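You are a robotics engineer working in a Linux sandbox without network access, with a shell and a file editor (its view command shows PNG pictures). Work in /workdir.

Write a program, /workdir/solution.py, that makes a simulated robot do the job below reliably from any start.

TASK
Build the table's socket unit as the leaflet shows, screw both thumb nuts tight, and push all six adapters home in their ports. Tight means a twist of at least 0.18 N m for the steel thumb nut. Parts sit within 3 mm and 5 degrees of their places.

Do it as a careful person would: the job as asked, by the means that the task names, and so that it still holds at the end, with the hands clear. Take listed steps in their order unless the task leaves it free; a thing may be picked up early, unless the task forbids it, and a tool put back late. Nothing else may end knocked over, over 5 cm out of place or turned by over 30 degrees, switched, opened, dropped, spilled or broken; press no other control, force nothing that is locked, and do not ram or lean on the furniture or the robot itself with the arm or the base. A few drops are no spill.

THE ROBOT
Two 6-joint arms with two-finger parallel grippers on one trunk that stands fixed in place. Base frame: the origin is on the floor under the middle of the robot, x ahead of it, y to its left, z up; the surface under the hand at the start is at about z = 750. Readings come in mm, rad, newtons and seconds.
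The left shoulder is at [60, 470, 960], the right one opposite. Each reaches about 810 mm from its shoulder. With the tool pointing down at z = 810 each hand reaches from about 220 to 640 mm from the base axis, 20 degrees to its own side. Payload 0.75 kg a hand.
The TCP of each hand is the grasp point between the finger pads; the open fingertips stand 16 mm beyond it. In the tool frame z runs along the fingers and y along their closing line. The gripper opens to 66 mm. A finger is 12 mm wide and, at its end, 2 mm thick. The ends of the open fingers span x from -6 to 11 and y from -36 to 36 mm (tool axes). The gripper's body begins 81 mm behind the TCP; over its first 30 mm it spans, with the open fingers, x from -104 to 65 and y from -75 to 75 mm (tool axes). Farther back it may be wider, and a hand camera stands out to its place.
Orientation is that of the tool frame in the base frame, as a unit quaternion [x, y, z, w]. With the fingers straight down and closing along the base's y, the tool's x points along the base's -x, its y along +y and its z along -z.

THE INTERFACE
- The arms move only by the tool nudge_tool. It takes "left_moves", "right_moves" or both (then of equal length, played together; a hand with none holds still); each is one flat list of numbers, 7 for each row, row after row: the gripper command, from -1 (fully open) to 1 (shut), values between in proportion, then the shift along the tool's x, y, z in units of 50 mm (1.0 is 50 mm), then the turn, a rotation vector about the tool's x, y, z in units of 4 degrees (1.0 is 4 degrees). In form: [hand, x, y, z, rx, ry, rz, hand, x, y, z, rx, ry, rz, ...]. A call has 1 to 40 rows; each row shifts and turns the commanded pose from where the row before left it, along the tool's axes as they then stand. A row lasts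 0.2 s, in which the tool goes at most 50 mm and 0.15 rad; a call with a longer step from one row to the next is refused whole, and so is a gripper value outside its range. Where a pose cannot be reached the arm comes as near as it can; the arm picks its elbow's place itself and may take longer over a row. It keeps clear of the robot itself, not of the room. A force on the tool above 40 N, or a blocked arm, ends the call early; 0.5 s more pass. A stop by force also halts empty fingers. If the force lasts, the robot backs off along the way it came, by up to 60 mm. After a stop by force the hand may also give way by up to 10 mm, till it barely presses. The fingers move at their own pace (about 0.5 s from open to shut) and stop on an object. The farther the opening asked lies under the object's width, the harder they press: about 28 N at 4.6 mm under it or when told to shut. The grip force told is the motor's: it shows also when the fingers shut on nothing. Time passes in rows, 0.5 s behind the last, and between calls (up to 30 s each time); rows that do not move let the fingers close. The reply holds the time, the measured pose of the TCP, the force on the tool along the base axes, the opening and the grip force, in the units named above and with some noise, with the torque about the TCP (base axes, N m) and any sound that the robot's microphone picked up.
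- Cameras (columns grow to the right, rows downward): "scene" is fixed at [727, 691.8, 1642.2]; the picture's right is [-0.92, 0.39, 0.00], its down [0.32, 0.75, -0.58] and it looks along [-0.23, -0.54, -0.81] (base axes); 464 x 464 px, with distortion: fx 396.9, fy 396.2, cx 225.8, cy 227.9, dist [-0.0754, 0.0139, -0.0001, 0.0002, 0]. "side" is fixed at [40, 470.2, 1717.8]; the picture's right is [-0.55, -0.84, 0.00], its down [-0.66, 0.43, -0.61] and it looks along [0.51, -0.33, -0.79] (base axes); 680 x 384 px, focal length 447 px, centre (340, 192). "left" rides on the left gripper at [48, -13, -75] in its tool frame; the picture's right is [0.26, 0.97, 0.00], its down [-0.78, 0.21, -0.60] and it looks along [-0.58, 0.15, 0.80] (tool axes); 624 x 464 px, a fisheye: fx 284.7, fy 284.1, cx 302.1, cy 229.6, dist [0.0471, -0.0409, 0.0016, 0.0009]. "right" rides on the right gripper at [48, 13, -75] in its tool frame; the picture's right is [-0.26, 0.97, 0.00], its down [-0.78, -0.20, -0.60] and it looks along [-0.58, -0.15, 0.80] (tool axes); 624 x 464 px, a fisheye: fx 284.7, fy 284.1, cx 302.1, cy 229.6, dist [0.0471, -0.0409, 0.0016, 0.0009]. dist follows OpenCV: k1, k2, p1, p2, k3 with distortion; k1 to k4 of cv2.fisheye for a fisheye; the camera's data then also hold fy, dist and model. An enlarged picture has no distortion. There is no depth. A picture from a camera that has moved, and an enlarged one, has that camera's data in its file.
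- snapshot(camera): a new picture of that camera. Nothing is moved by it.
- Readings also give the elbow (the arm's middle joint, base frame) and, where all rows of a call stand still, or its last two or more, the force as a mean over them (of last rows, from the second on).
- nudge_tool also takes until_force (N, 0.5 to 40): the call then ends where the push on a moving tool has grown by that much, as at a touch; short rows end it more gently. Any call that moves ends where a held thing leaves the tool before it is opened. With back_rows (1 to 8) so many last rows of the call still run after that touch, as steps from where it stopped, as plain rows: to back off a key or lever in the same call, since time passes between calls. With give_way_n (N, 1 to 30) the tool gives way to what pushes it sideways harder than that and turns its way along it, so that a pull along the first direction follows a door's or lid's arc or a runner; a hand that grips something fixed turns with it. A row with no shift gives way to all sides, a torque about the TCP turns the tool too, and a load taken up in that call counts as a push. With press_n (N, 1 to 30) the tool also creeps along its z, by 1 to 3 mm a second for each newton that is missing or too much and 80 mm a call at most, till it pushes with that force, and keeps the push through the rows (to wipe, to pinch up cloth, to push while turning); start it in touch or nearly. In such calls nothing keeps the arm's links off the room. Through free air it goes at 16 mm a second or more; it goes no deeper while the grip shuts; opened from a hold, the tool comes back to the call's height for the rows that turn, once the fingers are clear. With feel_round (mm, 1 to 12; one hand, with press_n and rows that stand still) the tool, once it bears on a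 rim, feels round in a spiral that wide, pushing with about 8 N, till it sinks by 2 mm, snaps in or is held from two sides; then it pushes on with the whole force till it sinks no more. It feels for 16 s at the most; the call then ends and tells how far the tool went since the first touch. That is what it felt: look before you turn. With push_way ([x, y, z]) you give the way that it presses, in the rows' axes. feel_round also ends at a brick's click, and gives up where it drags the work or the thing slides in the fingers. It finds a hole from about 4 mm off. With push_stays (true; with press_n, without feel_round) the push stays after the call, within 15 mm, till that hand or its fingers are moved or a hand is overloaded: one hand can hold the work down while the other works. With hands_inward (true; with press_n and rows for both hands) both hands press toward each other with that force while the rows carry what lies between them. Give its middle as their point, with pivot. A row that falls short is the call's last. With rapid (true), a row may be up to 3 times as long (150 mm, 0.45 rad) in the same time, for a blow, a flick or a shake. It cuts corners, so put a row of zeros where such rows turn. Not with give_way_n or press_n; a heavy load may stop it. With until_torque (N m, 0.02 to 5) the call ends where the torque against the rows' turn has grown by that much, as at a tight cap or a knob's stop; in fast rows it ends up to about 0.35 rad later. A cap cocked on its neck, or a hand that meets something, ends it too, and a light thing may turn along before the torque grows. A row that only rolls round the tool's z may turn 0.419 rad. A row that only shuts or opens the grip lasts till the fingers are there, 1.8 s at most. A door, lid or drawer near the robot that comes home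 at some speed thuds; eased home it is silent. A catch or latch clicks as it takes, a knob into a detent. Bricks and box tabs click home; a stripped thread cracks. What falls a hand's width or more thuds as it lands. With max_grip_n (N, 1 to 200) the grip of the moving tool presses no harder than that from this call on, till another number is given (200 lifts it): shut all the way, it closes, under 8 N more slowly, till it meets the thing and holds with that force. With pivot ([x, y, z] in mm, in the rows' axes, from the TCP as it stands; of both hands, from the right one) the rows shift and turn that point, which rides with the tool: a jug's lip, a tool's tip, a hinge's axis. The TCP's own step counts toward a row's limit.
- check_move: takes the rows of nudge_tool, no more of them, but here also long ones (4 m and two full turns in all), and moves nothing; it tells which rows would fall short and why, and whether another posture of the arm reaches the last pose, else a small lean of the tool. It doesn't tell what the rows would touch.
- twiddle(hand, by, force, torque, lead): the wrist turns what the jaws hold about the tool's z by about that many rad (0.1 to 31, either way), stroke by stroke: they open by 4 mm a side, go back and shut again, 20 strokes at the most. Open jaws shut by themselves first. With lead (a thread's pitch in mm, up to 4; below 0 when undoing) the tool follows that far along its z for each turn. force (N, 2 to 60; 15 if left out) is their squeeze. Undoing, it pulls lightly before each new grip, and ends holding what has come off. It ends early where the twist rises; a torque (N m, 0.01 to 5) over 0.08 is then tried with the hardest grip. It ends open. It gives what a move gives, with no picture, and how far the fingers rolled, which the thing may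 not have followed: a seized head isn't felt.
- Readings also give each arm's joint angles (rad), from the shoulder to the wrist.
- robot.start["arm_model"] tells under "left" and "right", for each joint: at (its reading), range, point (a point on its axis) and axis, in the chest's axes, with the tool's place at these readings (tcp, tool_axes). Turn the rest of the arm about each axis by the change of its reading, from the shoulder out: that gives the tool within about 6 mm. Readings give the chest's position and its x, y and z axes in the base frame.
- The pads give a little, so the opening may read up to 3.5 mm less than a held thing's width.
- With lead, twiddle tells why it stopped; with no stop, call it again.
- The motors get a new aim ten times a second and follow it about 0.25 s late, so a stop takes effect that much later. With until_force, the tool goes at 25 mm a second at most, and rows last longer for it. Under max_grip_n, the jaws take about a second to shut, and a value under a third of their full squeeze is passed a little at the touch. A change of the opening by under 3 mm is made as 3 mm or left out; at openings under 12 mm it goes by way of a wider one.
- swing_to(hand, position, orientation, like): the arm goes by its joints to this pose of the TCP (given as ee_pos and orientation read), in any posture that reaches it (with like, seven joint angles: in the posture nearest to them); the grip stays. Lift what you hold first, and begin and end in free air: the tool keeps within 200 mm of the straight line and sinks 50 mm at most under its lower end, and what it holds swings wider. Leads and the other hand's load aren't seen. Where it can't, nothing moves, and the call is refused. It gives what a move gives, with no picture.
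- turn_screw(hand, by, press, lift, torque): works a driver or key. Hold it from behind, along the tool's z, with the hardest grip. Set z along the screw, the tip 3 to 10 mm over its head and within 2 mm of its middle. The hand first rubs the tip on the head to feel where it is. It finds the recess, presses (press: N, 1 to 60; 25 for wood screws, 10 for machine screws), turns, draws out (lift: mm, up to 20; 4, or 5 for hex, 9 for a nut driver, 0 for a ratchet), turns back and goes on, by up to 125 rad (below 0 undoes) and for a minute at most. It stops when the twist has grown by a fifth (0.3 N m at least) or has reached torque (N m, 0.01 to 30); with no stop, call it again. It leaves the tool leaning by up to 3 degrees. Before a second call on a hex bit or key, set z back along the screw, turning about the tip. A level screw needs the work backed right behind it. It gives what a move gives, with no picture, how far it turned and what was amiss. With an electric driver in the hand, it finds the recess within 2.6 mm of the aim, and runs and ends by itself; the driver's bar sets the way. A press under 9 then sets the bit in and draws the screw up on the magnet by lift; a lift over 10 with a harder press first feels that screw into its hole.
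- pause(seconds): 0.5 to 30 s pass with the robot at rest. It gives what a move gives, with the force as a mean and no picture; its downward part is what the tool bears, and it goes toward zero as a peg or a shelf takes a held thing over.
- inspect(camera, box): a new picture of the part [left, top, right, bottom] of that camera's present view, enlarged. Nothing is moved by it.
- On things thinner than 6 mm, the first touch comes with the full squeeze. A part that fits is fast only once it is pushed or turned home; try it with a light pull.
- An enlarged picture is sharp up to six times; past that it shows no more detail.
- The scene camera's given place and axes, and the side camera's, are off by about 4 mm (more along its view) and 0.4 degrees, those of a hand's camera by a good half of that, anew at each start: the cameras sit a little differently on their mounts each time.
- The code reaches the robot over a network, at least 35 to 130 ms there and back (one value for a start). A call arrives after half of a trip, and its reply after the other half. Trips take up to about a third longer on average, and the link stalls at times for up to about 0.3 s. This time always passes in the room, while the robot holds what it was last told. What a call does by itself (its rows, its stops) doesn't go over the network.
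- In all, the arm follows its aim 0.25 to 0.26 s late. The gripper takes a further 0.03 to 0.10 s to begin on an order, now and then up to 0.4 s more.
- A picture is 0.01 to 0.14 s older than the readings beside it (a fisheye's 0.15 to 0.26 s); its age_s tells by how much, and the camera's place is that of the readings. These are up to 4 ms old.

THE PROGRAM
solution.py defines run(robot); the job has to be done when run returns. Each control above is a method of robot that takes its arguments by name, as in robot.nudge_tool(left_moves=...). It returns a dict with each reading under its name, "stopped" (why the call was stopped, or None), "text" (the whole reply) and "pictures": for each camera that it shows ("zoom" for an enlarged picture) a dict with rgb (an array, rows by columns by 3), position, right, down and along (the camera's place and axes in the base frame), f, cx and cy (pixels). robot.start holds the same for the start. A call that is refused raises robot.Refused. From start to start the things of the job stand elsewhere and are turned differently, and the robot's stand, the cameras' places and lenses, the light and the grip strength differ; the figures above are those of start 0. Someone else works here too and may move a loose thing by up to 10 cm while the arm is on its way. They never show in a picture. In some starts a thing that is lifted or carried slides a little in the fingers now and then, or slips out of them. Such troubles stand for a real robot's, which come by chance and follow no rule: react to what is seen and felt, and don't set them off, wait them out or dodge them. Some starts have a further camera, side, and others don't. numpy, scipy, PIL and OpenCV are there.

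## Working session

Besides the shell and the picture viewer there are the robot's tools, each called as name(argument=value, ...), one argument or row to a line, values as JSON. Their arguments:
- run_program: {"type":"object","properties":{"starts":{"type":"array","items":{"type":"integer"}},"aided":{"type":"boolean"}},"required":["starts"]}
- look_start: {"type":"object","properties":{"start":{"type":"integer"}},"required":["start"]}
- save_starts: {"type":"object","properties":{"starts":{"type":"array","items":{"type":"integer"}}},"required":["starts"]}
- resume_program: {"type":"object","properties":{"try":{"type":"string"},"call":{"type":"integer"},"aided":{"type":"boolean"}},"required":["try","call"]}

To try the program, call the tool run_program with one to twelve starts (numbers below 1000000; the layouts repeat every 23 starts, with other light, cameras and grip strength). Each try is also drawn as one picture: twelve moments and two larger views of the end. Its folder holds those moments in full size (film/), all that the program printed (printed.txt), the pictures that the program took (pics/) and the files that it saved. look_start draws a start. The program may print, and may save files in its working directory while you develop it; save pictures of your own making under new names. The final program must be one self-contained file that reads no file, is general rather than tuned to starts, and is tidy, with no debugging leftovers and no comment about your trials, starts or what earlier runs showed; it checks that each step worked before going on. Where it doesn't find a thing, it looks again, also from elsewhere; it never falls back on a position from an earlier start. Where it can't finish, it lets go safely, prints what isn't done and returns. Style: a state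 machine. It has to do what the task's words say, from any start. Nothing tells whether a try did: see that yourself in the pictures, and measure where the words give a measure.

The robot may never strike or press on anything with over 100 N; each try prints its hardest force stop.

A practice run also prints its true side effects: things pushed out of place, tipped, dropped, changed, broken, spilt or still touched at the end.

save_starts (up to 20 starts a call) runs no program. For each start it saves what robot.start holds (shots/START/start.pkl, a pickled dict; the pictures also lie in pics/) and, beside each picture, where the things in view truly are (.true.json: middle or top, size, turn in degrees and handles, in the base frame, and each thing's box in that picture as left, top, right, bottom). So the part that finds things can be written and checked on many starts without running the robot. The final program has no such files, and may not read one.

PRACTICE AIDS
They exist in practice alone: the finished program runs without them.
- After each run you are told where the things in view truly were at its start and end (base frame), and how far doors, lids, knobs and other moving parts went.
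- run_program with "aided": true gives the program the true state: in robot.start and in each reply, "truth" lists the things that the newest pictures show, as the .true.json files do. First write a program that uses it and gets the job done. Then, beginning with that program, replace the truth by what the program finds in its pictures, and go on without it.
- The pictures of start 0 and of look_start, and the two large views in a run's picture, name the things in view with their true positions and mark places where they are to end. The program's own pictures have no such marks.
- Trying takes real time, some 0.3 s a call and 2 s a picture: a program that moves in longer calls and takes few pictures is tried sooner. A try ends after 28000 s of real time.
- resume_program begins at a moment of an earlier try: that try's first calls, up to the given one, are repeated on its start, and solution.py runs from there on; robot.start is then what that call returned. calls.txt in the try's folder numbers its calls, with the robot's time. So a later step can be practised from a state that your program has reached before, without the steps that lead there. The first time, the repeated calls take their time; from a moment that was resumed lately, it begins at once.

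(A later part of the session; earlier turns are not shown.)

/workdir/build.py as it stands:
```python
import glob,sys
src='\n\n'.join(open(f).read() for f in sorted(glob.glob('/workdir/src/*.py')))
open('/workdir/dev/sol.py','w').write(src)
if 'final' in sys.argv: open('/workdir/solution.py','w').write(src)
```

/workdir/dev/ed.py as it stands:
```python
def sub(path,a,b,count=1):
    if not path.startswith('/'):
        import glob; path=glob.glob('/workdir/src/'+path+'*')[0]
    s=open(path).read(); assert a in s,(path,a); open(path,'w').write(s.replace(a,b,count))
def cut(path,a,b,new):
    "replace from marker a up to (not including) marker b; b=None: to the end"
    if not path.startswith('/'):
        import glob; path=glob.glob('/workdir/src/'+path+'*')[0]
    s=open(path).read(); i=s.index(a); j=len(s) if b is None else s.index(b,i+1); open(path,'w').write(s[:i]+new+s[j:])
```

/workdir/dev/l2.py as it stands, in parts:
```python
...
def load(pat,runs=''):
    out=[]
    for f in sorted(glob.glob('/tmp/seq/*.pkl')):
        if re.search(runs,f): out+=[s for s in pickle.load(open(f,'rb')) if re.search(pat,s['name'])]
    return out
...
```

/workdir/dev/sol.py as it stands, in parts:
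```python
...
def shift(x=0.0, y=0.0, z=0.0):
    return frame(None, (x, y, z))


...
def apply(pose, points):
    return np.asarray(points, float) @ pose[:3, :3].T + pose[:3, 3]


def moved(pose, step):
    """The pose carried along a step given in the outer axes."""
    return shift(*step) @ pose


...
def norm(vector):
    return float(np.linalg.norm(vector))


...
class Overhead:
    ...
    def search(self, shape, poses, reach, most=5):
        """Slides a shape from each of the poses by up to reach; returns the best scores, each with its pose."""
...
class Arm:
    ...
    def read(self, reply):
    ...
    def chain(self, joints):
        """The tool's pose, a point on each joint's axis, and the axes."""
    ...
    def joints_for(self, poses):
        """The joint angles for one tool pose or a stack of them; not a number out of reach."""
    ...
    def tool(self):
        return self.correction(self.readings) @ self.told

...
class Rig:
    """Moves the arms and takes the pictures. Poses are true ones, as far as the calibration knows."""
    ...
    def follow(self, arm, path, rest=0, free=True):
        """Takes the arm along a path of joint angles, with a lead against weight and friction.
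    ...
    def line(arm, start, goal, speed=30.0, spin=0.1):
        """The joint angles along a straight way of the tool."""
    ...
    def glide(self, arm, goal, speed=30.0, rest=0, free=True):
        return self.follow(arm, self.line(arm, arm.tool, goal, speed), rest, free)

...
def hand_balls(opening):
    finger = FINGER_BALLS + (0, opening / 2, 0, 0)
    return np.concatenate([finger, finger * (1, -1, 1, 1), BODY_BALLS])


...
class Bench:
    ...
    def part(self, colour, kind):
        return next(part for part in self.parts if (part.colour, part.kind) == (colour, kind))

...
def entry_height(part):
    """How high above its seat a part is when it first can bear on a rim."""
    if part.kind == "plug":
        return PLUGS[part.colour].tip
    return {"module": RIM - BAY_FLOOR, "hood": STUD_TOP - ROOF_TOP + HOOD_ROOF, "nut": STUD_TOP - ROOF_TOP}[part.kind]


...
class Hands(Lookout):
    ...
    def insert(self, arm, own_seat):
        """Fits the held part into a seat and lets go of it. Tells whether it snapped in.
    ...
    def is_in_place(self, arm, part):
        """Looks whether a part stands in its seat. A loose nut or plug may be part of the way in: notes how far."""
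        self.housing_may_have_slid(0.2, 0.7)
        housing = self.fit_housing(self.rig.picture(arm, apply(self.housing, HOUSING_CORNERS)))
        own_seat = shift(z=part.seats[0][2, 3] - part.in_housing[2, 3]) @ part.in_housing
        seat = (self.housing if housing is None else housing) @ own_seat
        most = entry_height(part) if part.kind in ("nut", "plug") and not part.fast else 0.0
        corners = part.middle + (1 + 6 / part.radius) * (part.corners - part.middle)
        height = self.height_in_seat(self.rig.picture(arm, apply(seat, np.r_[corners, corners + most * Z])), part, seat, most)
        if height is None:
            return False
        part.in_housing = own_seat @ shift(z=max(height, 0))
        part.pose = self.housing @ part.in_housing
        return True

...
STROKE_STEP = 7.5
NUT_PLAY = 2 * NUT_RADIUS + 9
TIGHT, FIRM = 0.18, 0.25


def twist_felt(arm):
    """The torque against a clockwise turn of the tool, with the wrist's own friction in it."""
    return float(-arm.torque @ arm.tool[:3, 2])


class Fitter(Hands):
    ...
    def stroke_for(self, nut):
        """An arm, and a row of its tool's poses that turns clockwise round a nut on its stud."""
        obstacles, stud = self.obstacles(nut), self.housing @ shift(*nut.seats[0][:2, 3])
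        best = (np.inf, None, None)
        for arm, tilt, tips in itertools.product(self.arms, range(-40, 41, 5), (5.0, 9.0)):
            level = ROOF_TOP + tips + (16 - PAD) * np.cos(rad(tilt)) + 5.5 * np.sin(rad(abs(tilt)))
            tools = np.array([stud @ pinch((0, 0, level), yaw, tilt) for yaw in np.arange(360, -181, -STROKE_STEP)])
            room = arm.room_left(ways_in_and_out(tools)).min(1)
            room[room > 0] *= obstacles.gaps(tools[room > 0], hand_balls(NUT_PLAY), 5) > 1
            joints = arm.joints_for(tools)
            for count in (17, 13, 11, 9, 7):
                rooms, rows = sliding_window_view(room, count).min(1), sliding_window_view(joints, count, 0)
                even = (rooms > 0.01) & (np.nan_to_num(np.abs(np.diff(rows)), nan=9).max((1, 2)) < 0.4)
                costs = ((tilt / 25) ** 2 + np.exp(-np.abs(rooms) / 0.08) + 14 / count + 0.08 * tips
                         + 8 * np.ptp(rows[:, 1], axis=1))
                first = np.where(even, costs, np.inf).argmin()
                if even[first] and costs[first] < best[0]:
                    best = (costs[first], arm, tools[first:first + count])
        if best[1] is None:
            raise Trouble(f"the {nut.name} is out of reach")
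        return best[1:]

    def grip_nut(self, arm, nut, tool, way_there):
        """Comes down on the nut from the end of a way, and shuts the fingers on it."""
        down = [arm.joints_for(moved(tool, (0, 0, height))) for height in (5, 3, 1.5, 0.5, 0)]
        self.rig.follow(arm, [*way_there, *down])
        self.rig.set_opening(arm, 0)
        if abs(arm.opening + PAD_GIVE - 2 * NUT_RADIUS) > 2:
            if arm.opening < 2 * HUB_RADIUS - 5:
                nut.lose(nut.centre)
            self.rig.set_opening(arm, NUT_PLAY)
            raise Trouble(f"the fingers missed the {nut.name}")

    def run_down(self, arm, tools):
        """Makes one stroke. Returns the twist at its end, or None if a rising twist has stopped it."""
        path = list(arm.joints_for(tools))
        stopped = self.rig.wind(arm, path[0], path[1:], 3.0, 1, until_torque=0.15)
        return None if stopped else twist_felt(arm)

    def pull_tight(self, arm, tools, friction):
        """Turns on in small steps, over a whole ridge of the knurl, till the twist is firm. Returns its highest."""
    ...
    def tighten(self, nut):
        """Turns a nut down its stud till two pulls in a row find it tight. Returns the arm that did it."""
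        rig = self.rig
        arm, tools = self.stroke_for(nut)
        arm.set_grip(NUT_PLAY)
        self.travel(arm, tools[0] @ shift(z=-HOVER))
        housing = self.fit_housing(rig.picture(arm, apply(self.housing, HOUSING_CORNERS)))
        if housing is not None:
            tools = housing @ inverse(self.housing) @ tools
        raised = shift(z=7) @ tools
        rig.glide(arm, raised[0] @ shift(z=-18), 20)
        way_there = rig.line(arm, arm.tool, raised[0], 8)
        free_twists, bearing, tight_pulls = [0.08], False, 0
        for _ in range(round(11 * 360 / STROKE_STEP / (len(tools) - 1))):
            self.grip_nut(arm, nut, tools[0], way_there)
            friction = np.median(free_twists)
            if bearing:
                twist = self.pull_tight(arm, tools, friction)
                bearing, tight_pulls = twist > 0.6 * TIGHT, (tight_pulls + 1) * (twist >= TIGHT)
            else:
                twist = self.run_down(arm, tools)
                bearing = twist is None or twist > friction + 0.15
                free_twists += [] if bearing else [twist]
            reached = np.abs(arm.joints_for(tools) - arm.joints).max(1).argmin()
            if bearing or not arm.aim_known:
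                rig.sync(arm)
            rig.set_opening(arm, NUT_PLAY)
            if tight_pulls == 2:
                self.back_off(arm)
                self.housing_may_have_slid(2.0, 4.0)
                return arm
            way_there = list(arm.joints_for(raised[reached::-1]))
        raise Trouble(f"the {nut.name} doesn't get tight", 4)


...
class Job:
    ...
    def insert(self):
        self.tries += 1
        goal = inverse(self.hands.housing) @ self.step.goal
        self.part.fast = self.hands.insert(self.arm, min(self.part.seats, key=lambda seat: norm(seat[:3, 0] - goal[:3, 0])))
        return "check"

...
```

```bash
cd /workdir/dev; cat ../src/20_shapes.py | sed -n 95,258p
```

```text
    def seen_from(self, eye):
        """The edges that face an eye: points, their ways, outward ways, tints, and which are creases."""
        view = unit(eye - self.points)
        a, b = (self.face_a * view).sum(1), (self.face_b * view).sum(1)
        rod = ~self.face_a.any(1)
        crease = (a > 0) & (b > 0) & ~self.flat
        keep = np.where(self.flat, a > 0.12, np.maximum(a, b) > 0.03) | rod
        keep &= ~(crease & (self.radius > 1.0))
        out = np.cross(self.along, view)
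        keep &= np.arange(len(keep)) * 0.618 % 1 < 1.15 * np.linalg.norm(out, axis=1)
        out = unit(out)
        lean = np.where(self.flat[:, None], self.face_b, self.face_a + self.face_b)
        out *= np.where(rod, np.sign(self.radius), np.sign((out * lean).sum(1)))[:, None]
        offset = np.where(crease[:, None], unit(lean), out)
        points = self.points + offset * np.abs(self.radius)[:, None]
        rows = points[keep], self.along[keep], out[keep], self.tint[keep], crease[keep]
        return tuple(map(np.concatenate, zip(rows, self._round_corners(eye)))) if len(self.corners) else rows


def hidden(eye, points, solids):
    """Which points have one of the convex solids between them and the eye."""
    out = np.zeros(len(points), bool)
    for planes in solids:
        at_point = points @ planes[:, :3].T + planes[:, 3]
        slope = (planes[:, :3] @ eye + planes[:, 3]) - at_point
        crossing = -at_point / np.where(np.abs(slope) < 1e-9, 1e-9, slope)
        enter = np.where(slope < 0, crossing, 0).max(1)
        leave = np.where(slope < 0, 1, crossing).min(1)
        out |= np.maximum(enter, 0) < np.minimum(leave, 1)
    return out


# The housing's axes: origin on the table under its middle, x toward the orange bay, z up.
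BAYS = {"black": -110.7, "white": -70.8, "red": -21.9, "blue": 18.0, "green": 48.9, "yellow": 79.8,
        "orange": 110.7}
MODULE_WIDTH = {colour: 45.0 if colour in ("white", "red") else 27.0 for colour in BAYS}
BAY_FLOOR, RIM, STUD_X, COLLAR_TOP, ROOF_TOP, STUD_TOP = 8.0, 25.1, 142.9, 37.5, 42.5, 59.6
LABEL_Y, LABEL_Z = -38.15, 3.6


def housing_shape(bays=True):
    shape = Shape(4.0)
    shape.block((-162.4, -44.8, 0), (162.4, 44.8, 3.3), foot=False)
    shape.block((-153.5, -26.15, 3.3), (153.5, 26.15, RIM), foot=False)
    for colour, x in BAYS.items():
        half = MODULE_WIDTH[colour] / 2
        if bays:
            shape.mark(x, 0, half + 0.7, 23.25, RIM)
        if colour != "black":
            shape.mark(x, LABEL_Y, half - 1.93, 5.1, LABEL_Z, "light" if colour == "white" else colour)
    for x in (-STUD_X, STUD_X):
        shape.rod(x, 0, RIM + 1, COLLAR_TOP, 7.0)
        shape.rod(x, 0, COLLAR_TOP + 4, STUD_TOP - 1, 3.0)
        shape.ring(x, 0, COLLAR_TOP, 7.0)
    return shape.done()


# A module's axes: origin in the middle of its foot, x along the row of bays.
MODULE_DEPTH, SHOULDER, MODULE_TOP, HEAD_DEPTH = 45.0, 30.0, 42.0, 39.0
PORTS = {"blue": (6.9, 3.5), "green": (8.3, 3.4), "yellow": (7.2, 5.0)}
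PIN_X = 9.5


def tint_of(colour):
    return colour if colour in HUES else "any"


def module_shape(colour):
    shape, x, y = Shape(1.5), MODULE_WIDTH[colour] / 2, MODULE_DEPTH / 2
    shape.block((-x, -y, 0), (x, y, SHOULDER), tint_of(colour), 1.8)
    shape.block((2 - x, -HEAD_DEPTH / 2, SHOULDER - 2), (x - 2, HEAD_DEPTH / 2, MODULE_TOP), tint_of(colour), 1.8, False)
    if colour in PORTS:
        shape.mark(0, 0, *PORTS[colour], MODULE_TOP)
    elif colour == "orange":
        shape.ring(0, 0, MODULE_TOP, 2.25, "dark")
    elif colour == "black":
        shape.ring(0, 0, MODULE_TOP + 0.3, 9.1, count=24)
        shape.ring(0, 0, MODULE_TOP + 2.2, 6.9, "red", 24)
    else:
        for side in (-1, 1):
            shape.ring(side * PIN_X, 0, MODULE_TOP, 2.9, "dark", 16)
    return shape.done()


# A plug's axes: origin in the middle of the face that meets the module, z up its body.
Plug = namedtuple("Plug", "width depth height tip")
PLUGS = {"white": Plug(36, 22, 42, 19), "red": Plug(36, 22, 42, 19), "blue": Plug(18, 9, 40, 9),
         "green": Plug(21, 11, 50, 9), "yellow": Plug(19, 17, 40, 13), "orange": Plug(16, 12, 36, 14)}
CHARGERS = ("white", "red")


def plug_shape(colour):
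    shape, (width, depth, height, tip) = Shape(1.3), PLUGS[colour]
    shape.block((-width / 2, -depth / 2, 0), (width / 2, depth / 2, height), tint_of(colour), 3.0)
    shape.band(width + 0.3, depth + 0.3, 0.74 * height - 0.85, 0.74 * height + 0.85, 3.0, tint_of(colour))
    if colour in CHARGERS:
        for side in (-1, 1):
            shape.rod(side * PIN_X, 0, 2.5 - tip, -1, 1.9)
    return shape.done()


# A thumb nut's axes: origin in the middle of its hub's underside, z up through the head.
NUT_RADIUS, NUT_HEIGHT, HUB_RADIUS, HUB_HEIGHT, BORE = 13.0, 16.0, 7.8, 4.5, 3.35


def nut_shape():
    shape = Shape(1.2)
    shape.rod(0, 0, HUB_HEIGHT + 1.5, NUT_HEIGHT - 1.5, NUT_RADIUS - 0.2)
    shape.rod(0, 0, 0.5, HUB_HEIGHT - 0.5, HUB_RADIUS)
    shape.ring(0, 0, NUT_HEIGHT, BORE, "dark", 32)
    shape.ring(0, 0, NUT_HEIGHT, NUT_RADIUS - 0.85, count=44, flat=False)
    shape.ring(0, 0, HUB_HEIGHT + 0.4, NUT_RADIUS - 0.5, count=28, face=-Z, flat=False)
    shape.ring(0, 0, 0, HUB_RADIUS, count=20, face=-Z, flat=False)
    shape.boxes.append((np.array([-12.0, -12.0, 0.0]), np.array([12.0, 12.0, NUT_HEIGHT])))
    return shape.done()


# The hood's axes: like the housing's, with the origin at the level of its lower edges.
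HOOD_X, HOOD_Y, HOOD_TOP, HOOD_ROOF, HOOD_RIM = 156.6, 29.5, 20.7, 4.5, 9.0


def hood_pieces():
    """The hood's rims and ribs, and its two sides, as boxes."""
    roof, inner = HOOD_TOP - HOOD_ROOF, HOOD_Y - HOOD_RIM
    edges = [-HOOD_X, *(x + side * (MODULE_WIDTH[colour] / 2 - 1) for colour, x in BAYS.items() for side in (-1, 1)), HOOD_X]
    pieces = [((left, -inner, roof), (right, inner, HOOD_TOP)) for left, right in zip(edges[::2], edges[1::2])]
    for near, far in ((-HOOD_Y, -inner), (inner, HOOD_Y)):
        pieces.append(((-HOOD_X, near, 0), (HOOD_X, far, HOOD_TOP)))
    return pieces


def hood_shape(windows=BAYS):
    """In its seat the hood shows no windows, as the modules fill them."""
    shape, roof, inner = Shape(1.5), HOOD_TOP - HOOD_ROOF, HOOD_Y - HOOD_RIM
    shape.block((-HOOD_X, -HOOD_Y, roof), (HOOD_X, HOOD_Y, HOOD_TOP), foot=False)
    for side in (-1, 1):
        shape.edge((-HOOD_X, side * HOOD_Y, 0), (HOOD_X, side * HOOD_Y, 0), side * Y, -Z, "dark")
        shape.ring(side * STUD_X, 0, HOOD_TOP, 4.0, count=16)
        for colour, x in windows.items():
            half = MODULE_WIDTH[colour] / 2 - 1
            shape.edge((x - half, side * inner, HOOD_TOP), (x + half, side * inner, HOOD_TOP), Z, -side * Y)
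            for z, face in ((HOOD_TOP, Z), (roof, -Z)):
                shape.edge((x + side * half, -inner, z), (x + side * half, inner, z), face, -side * X, "dark")
    shape.solids = []
    shape.solid((-HOOD_X, -HOOD_Y, 0), (HOOD_X, HOOD_Y, HOOD_TOP))
    shape.boxes = [(np.array([-HOOD_X, -HOOD_Y, 0]), np.array([HOOD_X, HOOD_Y, HOOD_TOP]))]
    return shape.done([box_planes(np.add(low, 0.05) * (1, 1, 0) + (0, 0, roof + 0.05), np.subtract(high, 0.05))
                       for low, high in hood_pieces()])


# One finger in the tool's axes, its y counted outward from half the opening.
FINGER_PIECES = [
    [(x, y, z) for xs, ys, z in (((-4.5, 5.5), (1.8, 2.6), 16), ((-20, 19), (6.6, 20), -39))
     for x in xs for y in ys],
    [(x, y, z) for xs, ys, z in (((-20, 19), (6.6, 20), -39), ((-24, 28), (8.8, 23), -50),
                                 ((-25, 29), (9.3, 23), -60), ((-19, 19), (9.3, 23), -81))
     for x in xs for y in ys]]
FINGER_SOLIDS = [hull_planes(np.array(piece) * (1, side, 1), 1.5) for side in (-1, 1) for piece in FINGER_PIECES]


def finger_solids(opening):
    sides = (-1, -1, 1, 1)
    fingers = [planes_in(shift(y=side * opening / 2), planes) for side, planes in zip(sides, FINGER_SOLIDS)]
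    return fingers + [box_planes((-28, -75, -105), (28, 75, -79))]
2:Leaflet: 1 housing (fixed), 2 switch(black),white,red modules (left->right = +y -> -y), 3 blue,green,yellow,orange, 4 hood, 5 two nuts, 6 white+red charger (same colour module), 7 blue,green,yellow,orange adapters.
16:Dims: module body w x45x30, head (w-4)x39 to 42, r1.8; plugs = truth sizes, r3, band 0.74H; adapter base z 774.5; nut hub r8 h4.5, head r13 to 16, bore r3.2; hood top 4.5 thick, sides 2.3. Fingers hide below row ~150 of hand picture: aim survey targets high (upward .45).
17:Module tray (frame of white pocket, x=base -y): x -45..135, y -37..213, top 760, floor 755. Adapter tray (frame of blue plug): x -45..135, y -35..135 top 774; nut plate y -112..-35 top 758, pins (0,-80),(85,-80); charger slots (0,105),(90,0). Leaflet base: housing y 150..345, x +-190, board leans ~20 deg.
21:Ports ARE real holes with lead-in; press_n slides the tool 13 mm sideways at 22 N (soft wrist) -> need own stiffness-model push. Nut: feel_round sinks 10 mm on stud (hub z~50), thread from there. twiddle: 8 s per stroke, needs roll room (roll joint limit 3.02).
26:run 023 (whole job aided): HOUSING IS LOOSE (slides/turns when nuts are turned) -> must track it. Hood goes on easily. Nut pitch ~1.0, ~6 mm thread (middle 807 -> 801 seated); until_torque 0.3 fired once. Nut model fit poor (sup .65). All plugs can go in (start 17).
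30:06:40 rewrote 80_hands, 85_nuts (Fitter), 90_job (all states), confirm stage in survey. dev/crop.py cols RUN:i,j = close crop with overlay.
```

```bash
cd /workdir/dev; for r in ../runs/03[02]*; do echo -n "${r: -3} "; grep -E "height .*nut|TIGHTEN" $r/log.txt | sed -E 's/.*height ([-0-9.None]+).*nut [a-z ]*\[[^,]*,[^,]*, ([0-9.]+)\].*/h\1(\2)/; s/.*TIGHTEN.*/T/' | tr '\n' ' '; echo; done
```

```text
100 h4.5(807.0) T h-0.6(801.0) h5.8(807.0) T h0.0(801.0) 
101 h6.1(807.0) T h-0.4(801.0) h6.0(807.0) T h0.0(801.0) 
102 h6.1(807.0) T h-0.5(801.0) h6.7(807.0) T h-0.3(801.0) 
103 h5.3(807.0) T h-0.1(801.0) h5.4(807.0) T h0.0(801.0) 
t92 
t93 h4.3(807.0) T h-0.9(801.0) h6.4(807.0) T h0.0(801.0) 
t94 h4.2(807.0) T h-0.5(801.0) h6.4(807.0) T h-0.7(801.0) 
t95 h4.6(807.0) T h-1.0(801.0) h4.4(807.0) T h-0.6(801.0) 
t96 h6.0(807.0) T h-0.2(801.0) h7.3(807.0) T h0.0(801.0) 
t97 h4.7(807.0) T h-0.8(801.0) h3.9(807.0) T h-0.6(801.0) 
t98 h4.4(807.0) T h-0.5(801.0) h5.3(807.0) T h-0.8(801.0) 
t99 h4.7(807.0) T h-0.3(801.0) 
104 h5.5(807.0) T h0.0(801.0) h6.2(807.0) T h-0.3(801.0) 
105 
106 h5.7(807.0) T h0.0(801.0) h4.2(807.0) T h-0.5(801.0) 
107 h5.6(807.0) T h0.0(801.0) h7.2(807.0) T h0.0(801.0) 
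108 h4.0(807.0) T h0.0(801.0) h5.6(807.0) T h-0.7(801.0) 
109 h5.9(807.0) T h-1.2(801.0) h7.0(807.0) T h-1.7(801.0) 
110 h5.0(807.0) T h-0.6(801.0) h4.5(807.0) T h0.0(801.0) 
111 h5.4(807.0) T h-0.8(801.0) h4.8(807.0) T h-0.4(824.0) 
112 h4.2(807.0) T h0.0(801.0) h5.1(807.0) T h-0.3(801.0) 
113 h5.3(807.0) T h-0.2(801.0) h5.7(807.0) T h-0.9(801.0) 
114 h5.5(807.0) T h-0.2(801.0) h4.9(807.0) T h-0.7(801.0) 
122 h4.2(807.0) T h-0.7(801.0) h4.1(807.0) T h-0.5(801.0) 
```

```bash
cd /workdir/dev; python3 lg.py 032_start106 2800 2900 | head -70; grep -A32 -i "truly\|at the end" ../runs/032_start106/printed.txt | head -5; ls ../runs/032_start106
```

```text
== 032_start106
2802.7 #340 yellow plug sup 0.95 n 108 moved [5.0 -3.8 0.3] [-0.9 0.3 3.7] T[314 103 758] y-176 t90
2806.3 crept [-1.6 -0.5 0] [0.2 -0.1 -0.2]
2807.4 shut 17.9 22.6
2810.3 #341 load sup 0.84 n 93 change [0.1 -0.2 0.8] r[-0.4 0.2 -0.1] w 17.9 T[315 101 802] y-176 t90
2810.3 [1634] INSERT yellow plug left w19 60L>60L to [582 22]
2816.7 #342 load sup 0.91 n 92 change [0.1 -0.1 -0.2] r[0.0 0.1 0.0] w 17.9 T[568 20 866] y-90 t1
2820 crept [-1.4 -0.2 0.6] [0 0 -0.2] at [581 22 827]
2820 #343 load sup 0.85 n 93 change [0 0 0] r[0.0 0.1 0] w 17.9 T[566 19 840] y-90 t0
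2820 #344 housing [-0.2 -0.1 0] r[-0.0 0.0 -0.0]
2820 seat rel [-0.7 1.2 26.6] r[0.1 0.1 -0.2]
2821.7 crept [-0.6 -1.3 2.4] [-0.2 -0.1 -0.2] rel [-1.5 0.6 24.4] r[-0.1 0.2 -0.1]
2823.1 crept [-0.3 -0.2 0.9] [-0.1 -0.5 0.1] rel [-0.3 0.1 19.9] r[-0.4 0.1 0.1]
2824.4 crept [-0.6 -1.1 1.3] [0 0.2 0.1] rel [-1.1 0.7 17.3] r[0.1 0 0.0]
2825.9 crept [-0.4 0 -1.4] [0 -0.1 -0.3] rel [-0.1 0.4 10.6] r[-0.1 0 -0.2]
2827.8 press 3 rel [-0.6 0 9.7] r[-0.0 -0.5 -0.2] F [-14 17 9]
2829.6 press 6 rel [0 -0.1 6.8] r[0.3 -0.1 0.0] F [-6 8 7]
2831.5 press 10 rel [-0.6 0 4.4] r[-0.1 -0.3 -0.2] F [-10 11 16]
2833.3 press 10 rel [-0.9 -0.2 4] r[-0.3 -0.5 -0.2] F [-12 12 17]
2835.2 ! nudge_tool heard: snap
2835.2 press 15 rel [-0.7 0 -0.4] r[-0.2 -0.4 -0.0] F [-8 7 19]
2837.1 press 20 rel [-0.5 -0.1 -0.3] r[-0.3 -0.2 0.1] F [-3 1 25]
2837.1 #345 load sup 0.80 n 92 change [-0.2 0 0.1] r[0.1 0.1 0.2] w 17.9 T[567 19 813] y-90 t0
2837.1 #346 housing [-0.1 0 0.6] r[0.0 0.0 0.0]
2837.1 seat rel [-0.4 0.2 -0.8] r[-0.1 -0.2 -0.2]
2842.9 [1656] CHECK yellow plug
2842.9 #347 housing [0.1 -0.1 -0.1] r[0.0 -0.0 -0.0]
2842.9 #348 yellow plug sup 0.89 n 109 moved [0 0 0] [0 0 0] T[567 19 813] y-90 t0
2842.9 #348 height -0.1 T[567 19 813] y-90 t0
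2842.9 [1658] TAKE orange plug right w16 45L>45L to [582 -9]
2851.4 #349 orange plug sup 0.93 n 70 moved [-2.3 -1.8 0.4] [0.1 0 -1.8] T[604 -157 786] y-91 t0
2855.8 crept [-0.2 0.7 0] [0.2 -0.1 0]
2856.9 shut 15.1 22
2859.8 #350 load sup 0.87 n 81 change [-0.2 0.5 -1.1] r[-0.1 0.1 0.0] w 15.1 T[603 -159 824] y-91 t1
2859.8 [1668] INSERT orange plug right w16 45L>45L to [582 -9]
2862.2 #351 load sup 0.88 n 79 change [0 0.1 -0.1] r[0.0 -0.0 -0.0] w 15.1 T[569 -12 866] y-89 t1
2865.3 crept [-0.7 -2.4 -6.5] [-0.7 0.8 -0.3] at [581 -11 820]
2865.3 #352 load sup 0.86 n 80 change [0 0 0.1] r[0.0 0.1 0.1] w 15.1 T[566 -16 831] y-89 t1
2865.3 #353 housing [-0.5 0.5 0] r[0.0 0.0 -0.0]
2865.3 seat rel [-3.9 2.1 20.4] r[1.0 0.6 -0.3]
2867 crept [1.6 -0.2 0.7] [0.5 -0.3 0] rel [0.1 -1.8 23.8] r[-0.3 -0.5 0.0]
2868.2 crept [2.4 -0.1 4.1] [0 -0.5 -0.1] rel [-0.1 -2.6 24.1] r[-0.4 0.0 -0.1]
2869.7 crept [1.9 0 5.8] [0 -0.4 0] rel [0 -2.1 22.9] r[-0.3 -0.0 -0.0]
2871.5 crept [0.9 -1.3 1.8] [-0.1 -0.2 -0.1] rel [-1.3 -1 14.8] r[-0.1 0.0 -0.1]
2873.4 press 3 rel [-0.8 -0.9 14.3] r[-0.5 0.4 0.5] F [2 3 7]
2875.2 press 6 rel [-0.7 -1 14.4] r[-0.4 0.1 0.3] F [-5 -5 10]
2877.1 press 9 rel [-1 -1 14.3] r[-0.4 0.2 0.1] F [-1 -1 13]
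2881.9 ! went [-3.8 -0.5 -7.3] | stop: it sank and bears again or is held from two sides; the
2881.9 feel rel [-0.8 3.7 6.5] r[0.2 -0.2 0.0] F [1 2 10]
2884.7 press 10 rel [0.2 2.2 4.6] r[-0.1 0.5 0.3] F [-11 -13 15]
2886.5 press 10 rel [0 2.3 4.5] r[-0.1 0.4 0.2] F [-1 0 16]
2888.3 ! nudge_tool heard: snap
2888.3 press 15 rel [-0.2 2.1 0.3] r[0.0 0.3 0.1] F [-3 -4 18]
2890.3 press 20 rel [-0.4 1.7 0.2] r[-0.0 0.5 0.2] F [0 1 24]
2890.3 #354 load sup 0.80 n 85 change [-0.4 0 -0.5] r[0.1 -1.1 0.1] w 15.1 T[567 -11 811] y-89 t1
2890.3 #355 housing [0.2 0.2 -0.3] r[-0.0 -0.0 -0.0]
2890.3 seat rel [1.1 0.9 1] r[-1.2 0.4 0.2]
2895.8 [1693] CHECK orange plug
2895.8 #356 housing [-0.1 -0.4 -0.7] r[-0.0 -0.0 0]
2895.8 #357 orange plug sup 0.90 n 83 moved [0.1 0.0 -0.1] [0.1 0.1 1.2] T[567 -12 811] y-85 t1
2895.8 #357 height 0 T[567 -12 811] y-85 t1
2895.8 [1695] REVIEW
2895.8 [1695] CHECK white plug
calls.txt
ck
film
film.png
log.pkl
log.txt
pics
pics.pkl
printed.txt
solution.py
```

```bash
cd /workdir/dev; cat world.py | head -80; for r in ../runs/03[02]*; do echo -n "${r: -3}:"; grep -E "height .*(orange|yellow)" $r/log.txt | tail -2 | sed -E 's/.*TRUE ([a-z]+) .* (y[-0-9]+) (t[0-9]+)/\1 \2 \3/' | tr '\n' ' '; done
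```

```text
"true layouts as Parts, for planning tests and aided experiments"
from hz import *
import json
def truth_list(i):
    seen={}
    for f in glob.glob(f'/workdir/shots/{i}/pics/*.true.json'):
        for t in json.load(open(f))['things']: seen[(t['name'],tuple(t['centre']))]=t
    return list(seen.values())
NAMES={'switch module':'black module','data module':'blue module','video module':'green module','network module':'yellow module','audio module':'orange module','memory stick':'blue plug','video receiver':'green plug','network adapter':'yellow plug','audio receiver':'orange plug','socket hood':'grey hood'}
def true_pose(t,p):
    c=np.array(t['centre']); R=turn(Z,rad(t['yaw']))@turn(X,rad(t['tilt']))
    lo=p.corners.min(0); hi=p.corners.max(0)
    if p.name=='black module': hi=hi+[0,0,3]
    return shift(*c)@R@shift(*-(lo+hi)/2)
def true_parts(things):
    parts={p.name:p for p in all_parts()}
    mains=sorted([t for t in things if t['name']=='mains module'],key=lambda t:t['centre'][0]+(0 if t['foot_top_z'][0]>753 else 1000)); ch=[t for t in things if t['name']=='charger']; nuts=sorted([t for t in things if 'nut' in t['name']],key=lambda t:-t['centre'][2])
    for t in things:
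        if t['name'] in NAMES: p=parts[NAMES[t['name']]]; p.pose=true_pose(t,p)
    for ts,ns in((mains,('white module','red module')),(ch,('white plug','red plug')),(nuts,('right nut','left nut'))):
        for t,n in zip(ts,ns): parts[n].pose=true_pose(t,parts[n])
    return parts
def true_housing(parts):
    w=parts['white module'].pose[:3,3]; h=parts['grey hood'].pose[:3,3]
    y0=min((-100,-50,0,50,100),key=lambda y:abs(y+5-h[1])); return shift(515 if h[0]<640 else 565,y0,750)@turn(Z,-np.pi/2)
def fill(b,i,things=None):
    P=true_parts(things or truth_list(i))
    for p in b.parts: p.pose=P[p.name].pose
    if b.housing is None: b.calibration.restart(true_housing(P))
    b.fixtures=[(b.housing@p,l,h) for p,l,h in LEAFLET_BOXES]; b.surveyed=True
    for t in b.trays: t.place_under(b.parts)
def layout_of(robot):
    t=[x for x in robot.start['truth'] if x['name']=='switch module' or x['name']=='video module' or x['name']=='socket hood']
    return min(range(23),key=lambda i:sum(min(norm(np.subtract(x['centre'],y['centre'])) for y in truth_list(i) if y['name']==x['name']) for x in t))
if __name__=='__main__':
    for i in range(23):
        T=truth_list(i); P=true_parts(T); H=true_housing(P)
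        print(i,len(T),H[:2,3],'hood',P['grey hood'].pose[:2,3],'white',P['white module'].pose[:2,3],round(np.degrees(heading(P['white module'].pose[:3,0]))),'blueA',P['blue plug'].pose[:2,3] if P['blue plug'].pose is not None else None,[(t['centre'],t['yaw'],t['tilt']) for t in T if t['name']=='charger' and abs(t['centre'][2]-761)>0])
100:101:102:103:t92:t93:t94:t95:t96:t97:t98:t99:104:105:106:107:108:109:110:111:112:113:114:122:
```

```bash
cd /workdir/dev; for r in ../runs/03[02]*; do echo -n "${r: -3}:"; grep -E "height .*(audio|network)" $r/log.txt | tail -2 | sed -E 's/.*TRUE ([a-z]+) .* (y[-0-9]+) (t[0-9]+)/\2/' | tr '\n' ' '; done
```

```text
100:1589.0     #229 height -0.4 TRUE network adapter [514.0, -81.0, 814.0] y-90.0 t0 1589.0     #231 height -1.2 TRUE audio receiver [513.0, -111.0, 811.0] y-90.0 t1 101:1811.2     #260 height -1.1 TRUE network adapter [515.0, -179.0, 814.0] y-90.0 t0 1813.8     #262 height -0.9 TRUE audio receiver [515.0, -210.0, 811.0] y-90.0 t0 102:1591.8     #228 height -0.5 TRUE network adapter [513.0, -81.0, 813.0] y-90.0 t0 1591.8     #230 height -1.4 TRUE audio receiver [513.0, -111.0, 811.0] y-91.0 t1 103:1846.4     #262 height -0.2 TRUE network adapter [515.0, -80.0, 813.0] y-90.0 t0 1846.4     #264 height -0.9 TRUE audio receiver [515.0, -111.0, 811.0] y-90.0 t0 t92: 471.6     #117 height 0.0 TRUE network module [515.0, -30.0, 779.0] y-90.0 t0  614.0     #138 height 0.0 TRUE audio module [515.0, -61.0, 779.0] y90.0 t0 t93:1770.6     #243 height -1.1 TRUE network adapter [515.0, -180.0, 814.0] y-90.0 t0 1772.9     #245 height -1.2 TRUE audio receiver [515.0, -210.0, 811.0] y-91.0 t0 t94: 440.2     #118 height -0.1 TRUE network module [515.0, 20.0, 779.0] y90.0 t0  488.9     #129 height 0.0 TRUE audio module [515.0, -11.0, 779.0]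 y-90.0 t0 t95:1711.3     #244 height -1.0 TRUE network adapter [516.0, -81.0, 813.0] y-90.0 t0 1711.3     #246 height -0.5 TRUE audio receiver [515.0, -111.0, 811.0] y-91.0 t1 t96: 625.1     #132 height 0.0 TRUE network module [565.0, -180.0, 779.0] y90.0 t0  697.9     #144 height 0.0 TRUE audio module [565.0, -211.0, 779.0] y-90.0 t0 t97:1717.9     #250 height -0.6 TRUE network adapter [513.0, -80.0, 814.0] y-91.0 t0 1717.9     #252 height -0.7 TRUE audio receiver [513.0, -111.0, 811.0] y-91.0 t0 t98:1681.3     #264 height -0.9 TRUE network adapter [514.0, -81.0, 814.0] y-91.0 t0 1681.3     #266 height -0.1 TRUE audio receiver [514.0, -111.0, 811.0] y-91.0 t1 t99: 474.4     #128 height 0.0 TRUE network module [515.0, -79.0, 779.0] y90.0 t0  554.9     #142 height 0.0 TRUE audio module [516.0, -110.0, 779.0] y-90.0 t0 104:1748.4     #247 height -0.8 TRUE network adapter [512.0, 20.0, 814.0] y-91.0 t1 1748.4     #249 height -1.0 TRUE audio receiver [512.0, -11.0, 811.0] y-91.0 t1 105:106:2907.1     #367 height -0.7 TRUE network adapter [567.0, 20.0, 814.0] y-90.0 t1 2907.1     #369 height -0.8 TRUE audio receiver [567.0, -12.0, 811.0] y-85.0 t1 107:1622.3     #234 height -0.9 TRUE network adapter [514.0, -131.0, 813.0] y-91.0 t0 1622.3     #236 height -0.3 TRUE audio receiver [514.0, -162.0, 811.0] y-91.0 t0 108:1705.4     #242 height -0.6 TRUE network adapter [516.0, -79.0, 814.0] y-90.0 t0 1705.4     #244 height -1.0 TRUE audio receiver [516.0, -110.0, 811.0] y-90.0 t0 109:1664.2     #244 height -0.6 TRUE network adapter [514.0, -80.0, 813.0] y-90.0 t0 1664.2     #246 height -1.1 TRUE audio receiver [514.0, -111.0, 811.0] y-91.0 t1 110:1693.5     #247 height -0.6 TRUE network adapter [513.0, -80.0, 814.0] y-91.0 t0 1693.5     #249 height -1.2 TRUE audio receiver [513.0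, -111.0, 811.0] y-91.0 t0 111: 455.6     #114 height 0.0 TRUE network module [515.0, -80.0, 779.0] y-90.0 t0  533.9     #126 height 0.0 TRUE audio module [515.0, -110.0, 779.0] y-90.0 t0 112:1523.2     #229 height -0.5 TRUE network adapter [513.0, -131.0, 814.0] y-91.0 t0 1523.2     #231 height 0.0 TRUE audio receiver [512.0, -161.0, 811.0] y-91.0 t0 113:1695.8     #266 height -0.8 TRUE network adapter [515.0, -80.0, 814.0] y-90.0 t0 1695.8     #268 height -1.3 TRUE audio receiver [515.0, -111.0, 811.0] y-90.0 t0 114:1662.6     #243 height -0.6 TRUE network adapter [513.0, -81.0, 813.0] y-91.0 t0 1662.6     #245 height -0.8 TRUE audio receiver [512.0, -111.0, 811.0] y-91.0 t1 122:1822.2     #245 height -0.9 TRUE network adapter [515.0, -79.0, 814.0] y-90.0 t0 1822.2     #247 height -1.4 TRUE audio receiver [515.0, -110.0, 811.0] y-90.0 t1 
```

```bash
cd /workdir/dev; cp -r ../src /tmp/src_1310; cat > /tmp/e1.py <<'EOF'
import sys; sys.path.insert(0,'/workdir/dev')
from ed import *
sub('85','''TIGHT, FIRM = 0.18, 0.25
''','''TIGHT, FIRM = 0.18, 0.25
PITCH, THREAD = 1.0, 6.0
''')
sub('85','''    """The torque against a clockwise turn of the tool, with the wrist's own friction in it."""
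    return float(-arm.torque @ arm.tool[:3, 2])''','''    """The torque against a clockwise turn about the upright, with the wrist's own friction in it."""
    return float(arm.torque @ arm.tool[:3, 2] / arm.tool[2, 2])''')
sub('85','(5.0, 9.0)','(7.0, 10.0)')
sub('85','''turns clockwise round a nut on its stud."""''','''turns clockwise round a nut at the foot of its stud."""''')
sub('85','''        down = [arm.joints_for(moved(tool, (0, 0, height))) for height in (5, 3, 1.5, 0.5, 0)]
        self.rig.follow(arm, [*way_there, *down])
''','''        down = [arm.joints_for(moved(tool, (0, 0, height))) for height in (7, 5, 3, 1.5, 0.5, 0)]
        for way in ([*way_there, *down[1:]], [down[0], *down], [down[0], *down]):
            self.rig.follow(arm, way)
            miss = arm.tool[:3, 3] - tool[:3, 3]
            if abs(miss[2]) < 3.8 and norm(miss[:2]) < 3.5:
                break
''')
cut('85','''        raised = shift(z=7) @ tools
''','''            if bearing or not arm.aim_known:''','''        height = min(nut.in_housing[2, 3] - nut.seats[0][2, 3], THREAD)
        raised = shift(z=height + 7) @ tools
        rig.glide(arm, raised[0] @ shift(z=-18), 20)
        way_there = rig.line(arm, arm.tool, raised[0], 8)
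        free_twists, bearing, tight_pulls = [0.08], False, 0
        for _ in range(round(11 * 360 / STROKE_STEP / (len(tools) - 1))):
            stroke, friction = shift(z=height) @ tools, np.median(free_twists)
            self.grip_nut(arm, nut, stroke[0], way_there)
            if bearing:
                twist = self.pull_tight(arm, stroke, friction)
                bearing, tight_pulls = twist > 0.6 * TIGHT, (tight_pulls + 1) * (twist >= TIGHT)
            else:
                twist = self.run_down(arm, stroke)
                bearing = twist is None or twist > friction + 0.15
                free_twists += [] if bearing else [twist]
            reached = np.abs(arm.joints_for(stroke) - arm.joints).max(1).argmin()
            height = max(height - PITCH * reached * STROKE_STEP / 360, 0)
''')
sub('85','''            way_there = list(arm.joints_for(raised[reached::-1]))''','''            way_there = list(arm.joints_for(shift(z=height + 7) @ tools[reached::-1]))''')
sub('85','''        raised = shift(z=height + 7) @ tools
        rig.glide(arm, raised[0] @ shift(z=-18), 20)
        way_there = rig.line(arm, arm.tool, raised[0], 8)
''','''        over = moved(tools[0], (0, 0, height + 7))
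        rig.glide(arm, over @ shift(z=-18), 20)
        way_there = rig.line(arm, arm.tool, over, 8)
''')
sub('80','''most = entry_height(part) if part.kind in ("nut", "plug") and not part.fast else 0.0''','''most = entry_height(part) if part.kind in ("nut", "plug") and not part.fast else 6.0 * (part.kind == "nut")''')
EOF
python3 /tmp/e1.py; cd ..; python3 build.py; cd dev; cat hz.py | head -70; grep -c "housing None" ../runs/032*/log.txt | sed 's/.*start//; s/.log.txt//' | tr '\n' ' '; grep -h -o "! .*\(body\|itself\|robot\).*" ../runs/03[02]*/log.txt | cut -c1-170 | sort | uniq -c | sort -rn | head
```

```text
"""dev harness: logs calls, keeps truth, checkpoints"""
import sys,pickle,time,os,glob; sys.path.insert(0,'/workdir'); sys.path.insert(0,'/workdir/dev')
from sol import *
import sol
np.set_printoptions(suppress=True,linewidth=170,precision=2)
def fp(T): return f"{T[:3,3].round(1)} r{np.degrees(rotvec(T)).round(2)}"
class Spy:
    def __init__(s,robot,n=0):
        s._r=robot; s.start=robot.start; s.Refused=robot.Refused; s.n=n; s.log=[]; s.truth={}; s.last=robot.start; s._note(robot.start)
    def _note(s,r):
        t=r.get('truth')
        if t:
            s.raw=t
            th=t['things'] if isinstance(t,dict) and 'things' in t else t
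            if isinstance(th,dict): th=[x for v in th.values() for x in (v['things'] if isinstance(v,dict) else v)]
            s.things=th
    def __getattr__(s,name):
        if name.startswith('_') or name in('raw','things'): raise AttributeError(name)
        def f(**kw):
            s.n+=1; r=getattr(s._r,name)(**kw); s.last=r; s._note(r)
            s.log.append((s.n,name,kw,{k:v for k,v in r.items() if k!='pictures'})); return r
        return f
    def __getstate__(s): return {'n':s.n}
    def __setstate__(s,d): s.__dict__.update(d)
def checkpoint(spy,obj,tag=''):
    os.makedirs('ck',exist_ok=True); pickle.dump(obj,open(f'ck/{spy.n:04d}.pkl','wb')); print(f'[ck {spy.n} t={spy.last.get("time_s")} {tag}]')
def restore(robot,run,n):
    obj=pickle.load(open(f'/workdir/runs/{run}/ck/{n:04d}.pkl','rb')); return obj,Spy(robot,n)
def travel(rig,arm,goal,obst,balls=None,rest=1):
    q=arm.joints_for(goal) if goal.shape==(4,4) else goal
    if not arm.aim_known: rig.sync(arm)
    st=route(arm,arm.joints,q,obst,hand_balls(arm.opening) if balls is None else balls)
    rig.follow(arm,[x for a,b in zip(st,st[1:]) for x in rig.sweep(arm,a,b)],rest)
def view(arm,target,dist,yaw,tilt,up=0.12):
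    R=hand_pointing(rad(yaw),rad(tilt))@arm.mount; way=unit(R[:3,2]-up*R[:3,1])
    return frame(R[:3,:3],np.asarray(target)-dist*way)@inverse(arm.mount)
def zoombox(cx,cy,half): return [cx-half,cy-half,cx+half,cy+half]
import traceback,contextlib
HS=housing_shape()
def logged(fn):
    def run(robot):
        with open('log.txt','w',buffering=1) as f, contextlib.redirect_stdout(f):
            t=time.time(); G.clear()
            try: fn(robot)
            except Exception: traceback.print_exc(file=f); G['crash']=1
            finally:
                if 'spy' in G: pickle.dump(G['spy'].log,open('log.pkl','wb'))
                if 'pics' in G: pickle.dump(G['pics'],open('pics.pkl','wb'))
                print('real %.0f s'%(time.time()-t))
        if 'crash' in G: print('CRASH')
    return run
G={}
def keep(P,tag=''):
    "store a picture compactly"
    import copy; Q=copy.copy(P); Q.rgb=np.clip(P.rgb*P.table_colour,0,255).round().astype(np.uint8); Q.tag=tag; Q.__dict__.pop('hues',None); Q.arm=copy.copy(getattr(P,'arm',None)); Q.arm.camera=None; G.setdefault('pics',[]).append(Q)
class loadpics:
    def __init__(s,run):
        s.L=pickle.load(open(glob.glob(f'/workdir/runs/{run}*/pics.pkl')[0],'rb')); s.SH={p.name:p.shape for p in all_parts()}; s.SH['housing']=housing_shape()
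    def __len__(s): return len(s.L)
    def __getitem__(s,i):
        import copy; Q=copy.copy(s.L[i])
        if Q.rgb.ndim<3: Q.rgb=cv2.imdecode(Q.rgb,1)
        Q.fits=[(s.SH.get(a,a) if isinstance(a,str) else a,b) for a,b in getattr(Q,'fits',[])]
        Q.raw=Q.rgb; Q.rgb=Q.rgb.astype(np.float32)/Q.table_colour
        return Q
def sight(rig,arm,box,tag=''):
    P=rig.picture(arm,box); C=rig.calibration
    f=fit_shape(P,HS,C.housing,P.housing_doubt)
    pre=inverse(C.housing)@f.pose
    if f.support>0.7 and f.count>60: C.add(P,f)
104:6 105:0 106:3 107:2 108:2 109:3 110:3 111:24 112:3 113:2 114:4 122:3       2 ! nudge_tool left hand out of reach, approached as far as the arm can: row 5 (row 5: the arm would meet the robot's body; short by 4.0 mm and 0.0 rad)
      1 ! nudge_tool right hand out of reach, approached as far as the arm can: row 6 (row 6: the arm would meet the robot's body; short by 4.0 mm and 0.07 rad)
      1 ! nudge_tool right hand out of reach, approached as far as the arm can: row 27 (row 27: the arm would meet the robot's body; short by 14.0 mm and 0.105 rad)
      1 ! nudge_tool right hand out of reach, approached as far as the arm can: row 26 (row 26: the arm would meet the robot's body; short by 9.0 mm and 0.087 rad)
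      1 ! nudge_tool right hand out of reach, approached as far as the arm can: row 2 (row 2: the arm would meet the robot's body; short by 6.0 mm and 0.0 rad)
      1 ! nudge_tool right hand out of reach, approached as far as the arm can: row 2 (row 2: the arm would meet the robot's body; short by 5.0 mm and 0.0 rad)
      1 ! nudge_tool right hand out of reach, approached as far as the arm can: row 2 (row 2: the arm would meet the robot's body; short by 4.0 mm and 0.0 rad)
      1 ! nudge_tool right hand out of reach, approached as far as the arm can: row 2 (row 2: the arm would meet the robot's body; short by 3.0 mm and 0.0 rad)
      1 ! nudge_tool right hand out of reach, approached as far as the arm can: row 1 (row 1: the arm would meet the robot's body; short by 9.0 mm and 0.017 rad)
      1 ! nudge_tool right hand out of reach, approached as far as the arm can: row 1 (row 1: the arm would meet the robot's body; short by 11.0 mm and 0.017 rad)
```

```bash
cd /workdir/dev; cat > body.py <<'EOF'
import pickle,glob,re
from hz import *
S=pickle.load(open('/workdir/shots/0/start.pkl','rb')); rig=Rig(type('R',(),{'start':S})())
for d in sorted(glob.glob('/workdir/runs/0[23]*')):
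    if not os.path.exists(d+'/log.pkl'): continue
    for n,name,kw,r in pickle.load(open(d+'/log.pkl','rb')):
        if "robot's body" in r.get('text','') or 'other arm' in r.get('text',''):
            arm=rig.left if 'left hand out' in r['text'] else rig.right
            arm.read(r); T,pts,ax=arm.chain(arm.readings)
            B=hand_balls(arm.opening); P=apply(T,B[:,:3]); k=np.argmin(P[:,0]-B[:,3])
            print(d[-12:],n,arm.name[0],'tcp',T[:3,3].round(),'wrist',pts[3].round(),'elbow',pts[2].round(),'hand min x %.0f'%(P[k,0]-B[k,3]),P[k].round(),re.search(r'row \d+:[^)]*',r['text']).group(0)[-28:])
EOF
python3 body.py
```

```text
/026_start88 423 l tcp [247. -82. 776.] wrist [249.  22. 947.] elbow [ 158.  238. 1134.] hand min x 171 [181. -20. 844.]  short by 3.0 mm and 0.0 rad
030_start101 900 r tcp [ 335. -308.  819.] wrist [ 208. -258.  965.] elbow [ 135. -363. 1236.] hand min x 145 [ 173. -272.  957.] hort by 9.0 mm and 0.087 rad
030_start102 796 r tcp [ 341. -255.  824.] wrist [ 207. -226.  968.] elbow [ 133. -350. 1232.] hand min x 148 [ 176. -247.  961.] ort by 14.0 mm and 0.105 rad
030_start103 416 l tcp [248. -67. 776.] wrist [255.  37. 947.] elbow [ 161.  245. 1141.] hand min x 173 [183. -35. 864.]  short by 4.0 mm and 0.0 rad
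032_start111 394 l tcp [243. -81. 776.] wrist [249.  20. 948.] elbow [ 158.  237. 1133.] hand min x 168 [178. -19. 845.]  short by 4.0 mm and 0.0 rad
032_start111 608 r tcp [324.  91. 765.] wrist [237.  46. 939.] elbow [ 151. -204. 1081.] hand min x 163 [175.  40. 825.] hort by 9.0 mm and 0.017 rad
032_start111 610 r tcp [324.  91. 764.] wrist [237.  46. 938.] elbow [ 151. -204. 1081.] hand min x 163 [175.  40. 824.] short by 10.0 mm and 0.0 rad
032_start111 721 l tcp [276. -44. 794.] wrist [202. -97. 972.] elbow [ 132.  185. 1046.] hand min x 132 [ 144. -124.  859.] ort by 15.0 mm and 0.017 rad
032_start111 723 l tcp [276. -44. 795.] wrist [203. -97. 972.] elbow [ 132.  185. 1046.] hand min x 132 [ 144. -124.  860.] hort by 9.0 mm and 0.017 rad
032_start111 725 l tcp [277. -44. 795.] wrist [203. -97. 972.] elbow [ 132.  185. 1046.] hand min x 133 [ 145. -124.  860.] ort by 11.0 mm and 0.017 rad
032_start111 727 l tcp [277. -44. 794.] wrist [203. -96. 972.] elbow [ 132.  186. 1047.] hand min x 132 [ 144. -124.  859.] ort by 14.0 mm and 0.017 rad
032_start114 272 r tcp [233.  46. 798.] wrist [237.  -7. 991.] elbow [ 146. -245. 1149.] hand min x 157 [167.  39. 890.]  short by 3.0 mm and 0.0 rad
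032_start114 279 r tcp [230.  52. 799.] wrist [235.  69. 998.] elbow [ 146. -204. 1085.] hand min x 154 [164.  77. 888.]  short by 6.0 mm and 0.0 rad
032_start114 281 r tcp [230.  53. 802.] wrist [ 235.   70. 1001.] elbow [ 146. -204. 1085.] hand min x 154 [164.  77. 891.] ort by 11.0 mm and 0.017 rad
032_start114 285 r tcp [213.  65. 833.] wrist [ 255.   -3. 1016.] elbow [ 152. -250. 1152.] hand min x 154 [164.  40. 932.] short by 4.0 mm and 0.07 rad
032_start114 289 r tcp [235.  31. 802.] wrist [236. -83. 965.] elbow [ 149. -275. 1179.] hand min x 158 [168.  -5. 885.]  short by 5.0 mm and 0.0 rad
032_start114 291 r tcp [235.  33. 803.] wrist [236. -82. 966.] elbow [ 148. -275. 1179.] hand min x 158 [168.  -4. 886.]  short by 4.0 mm and 0.0 rad
```

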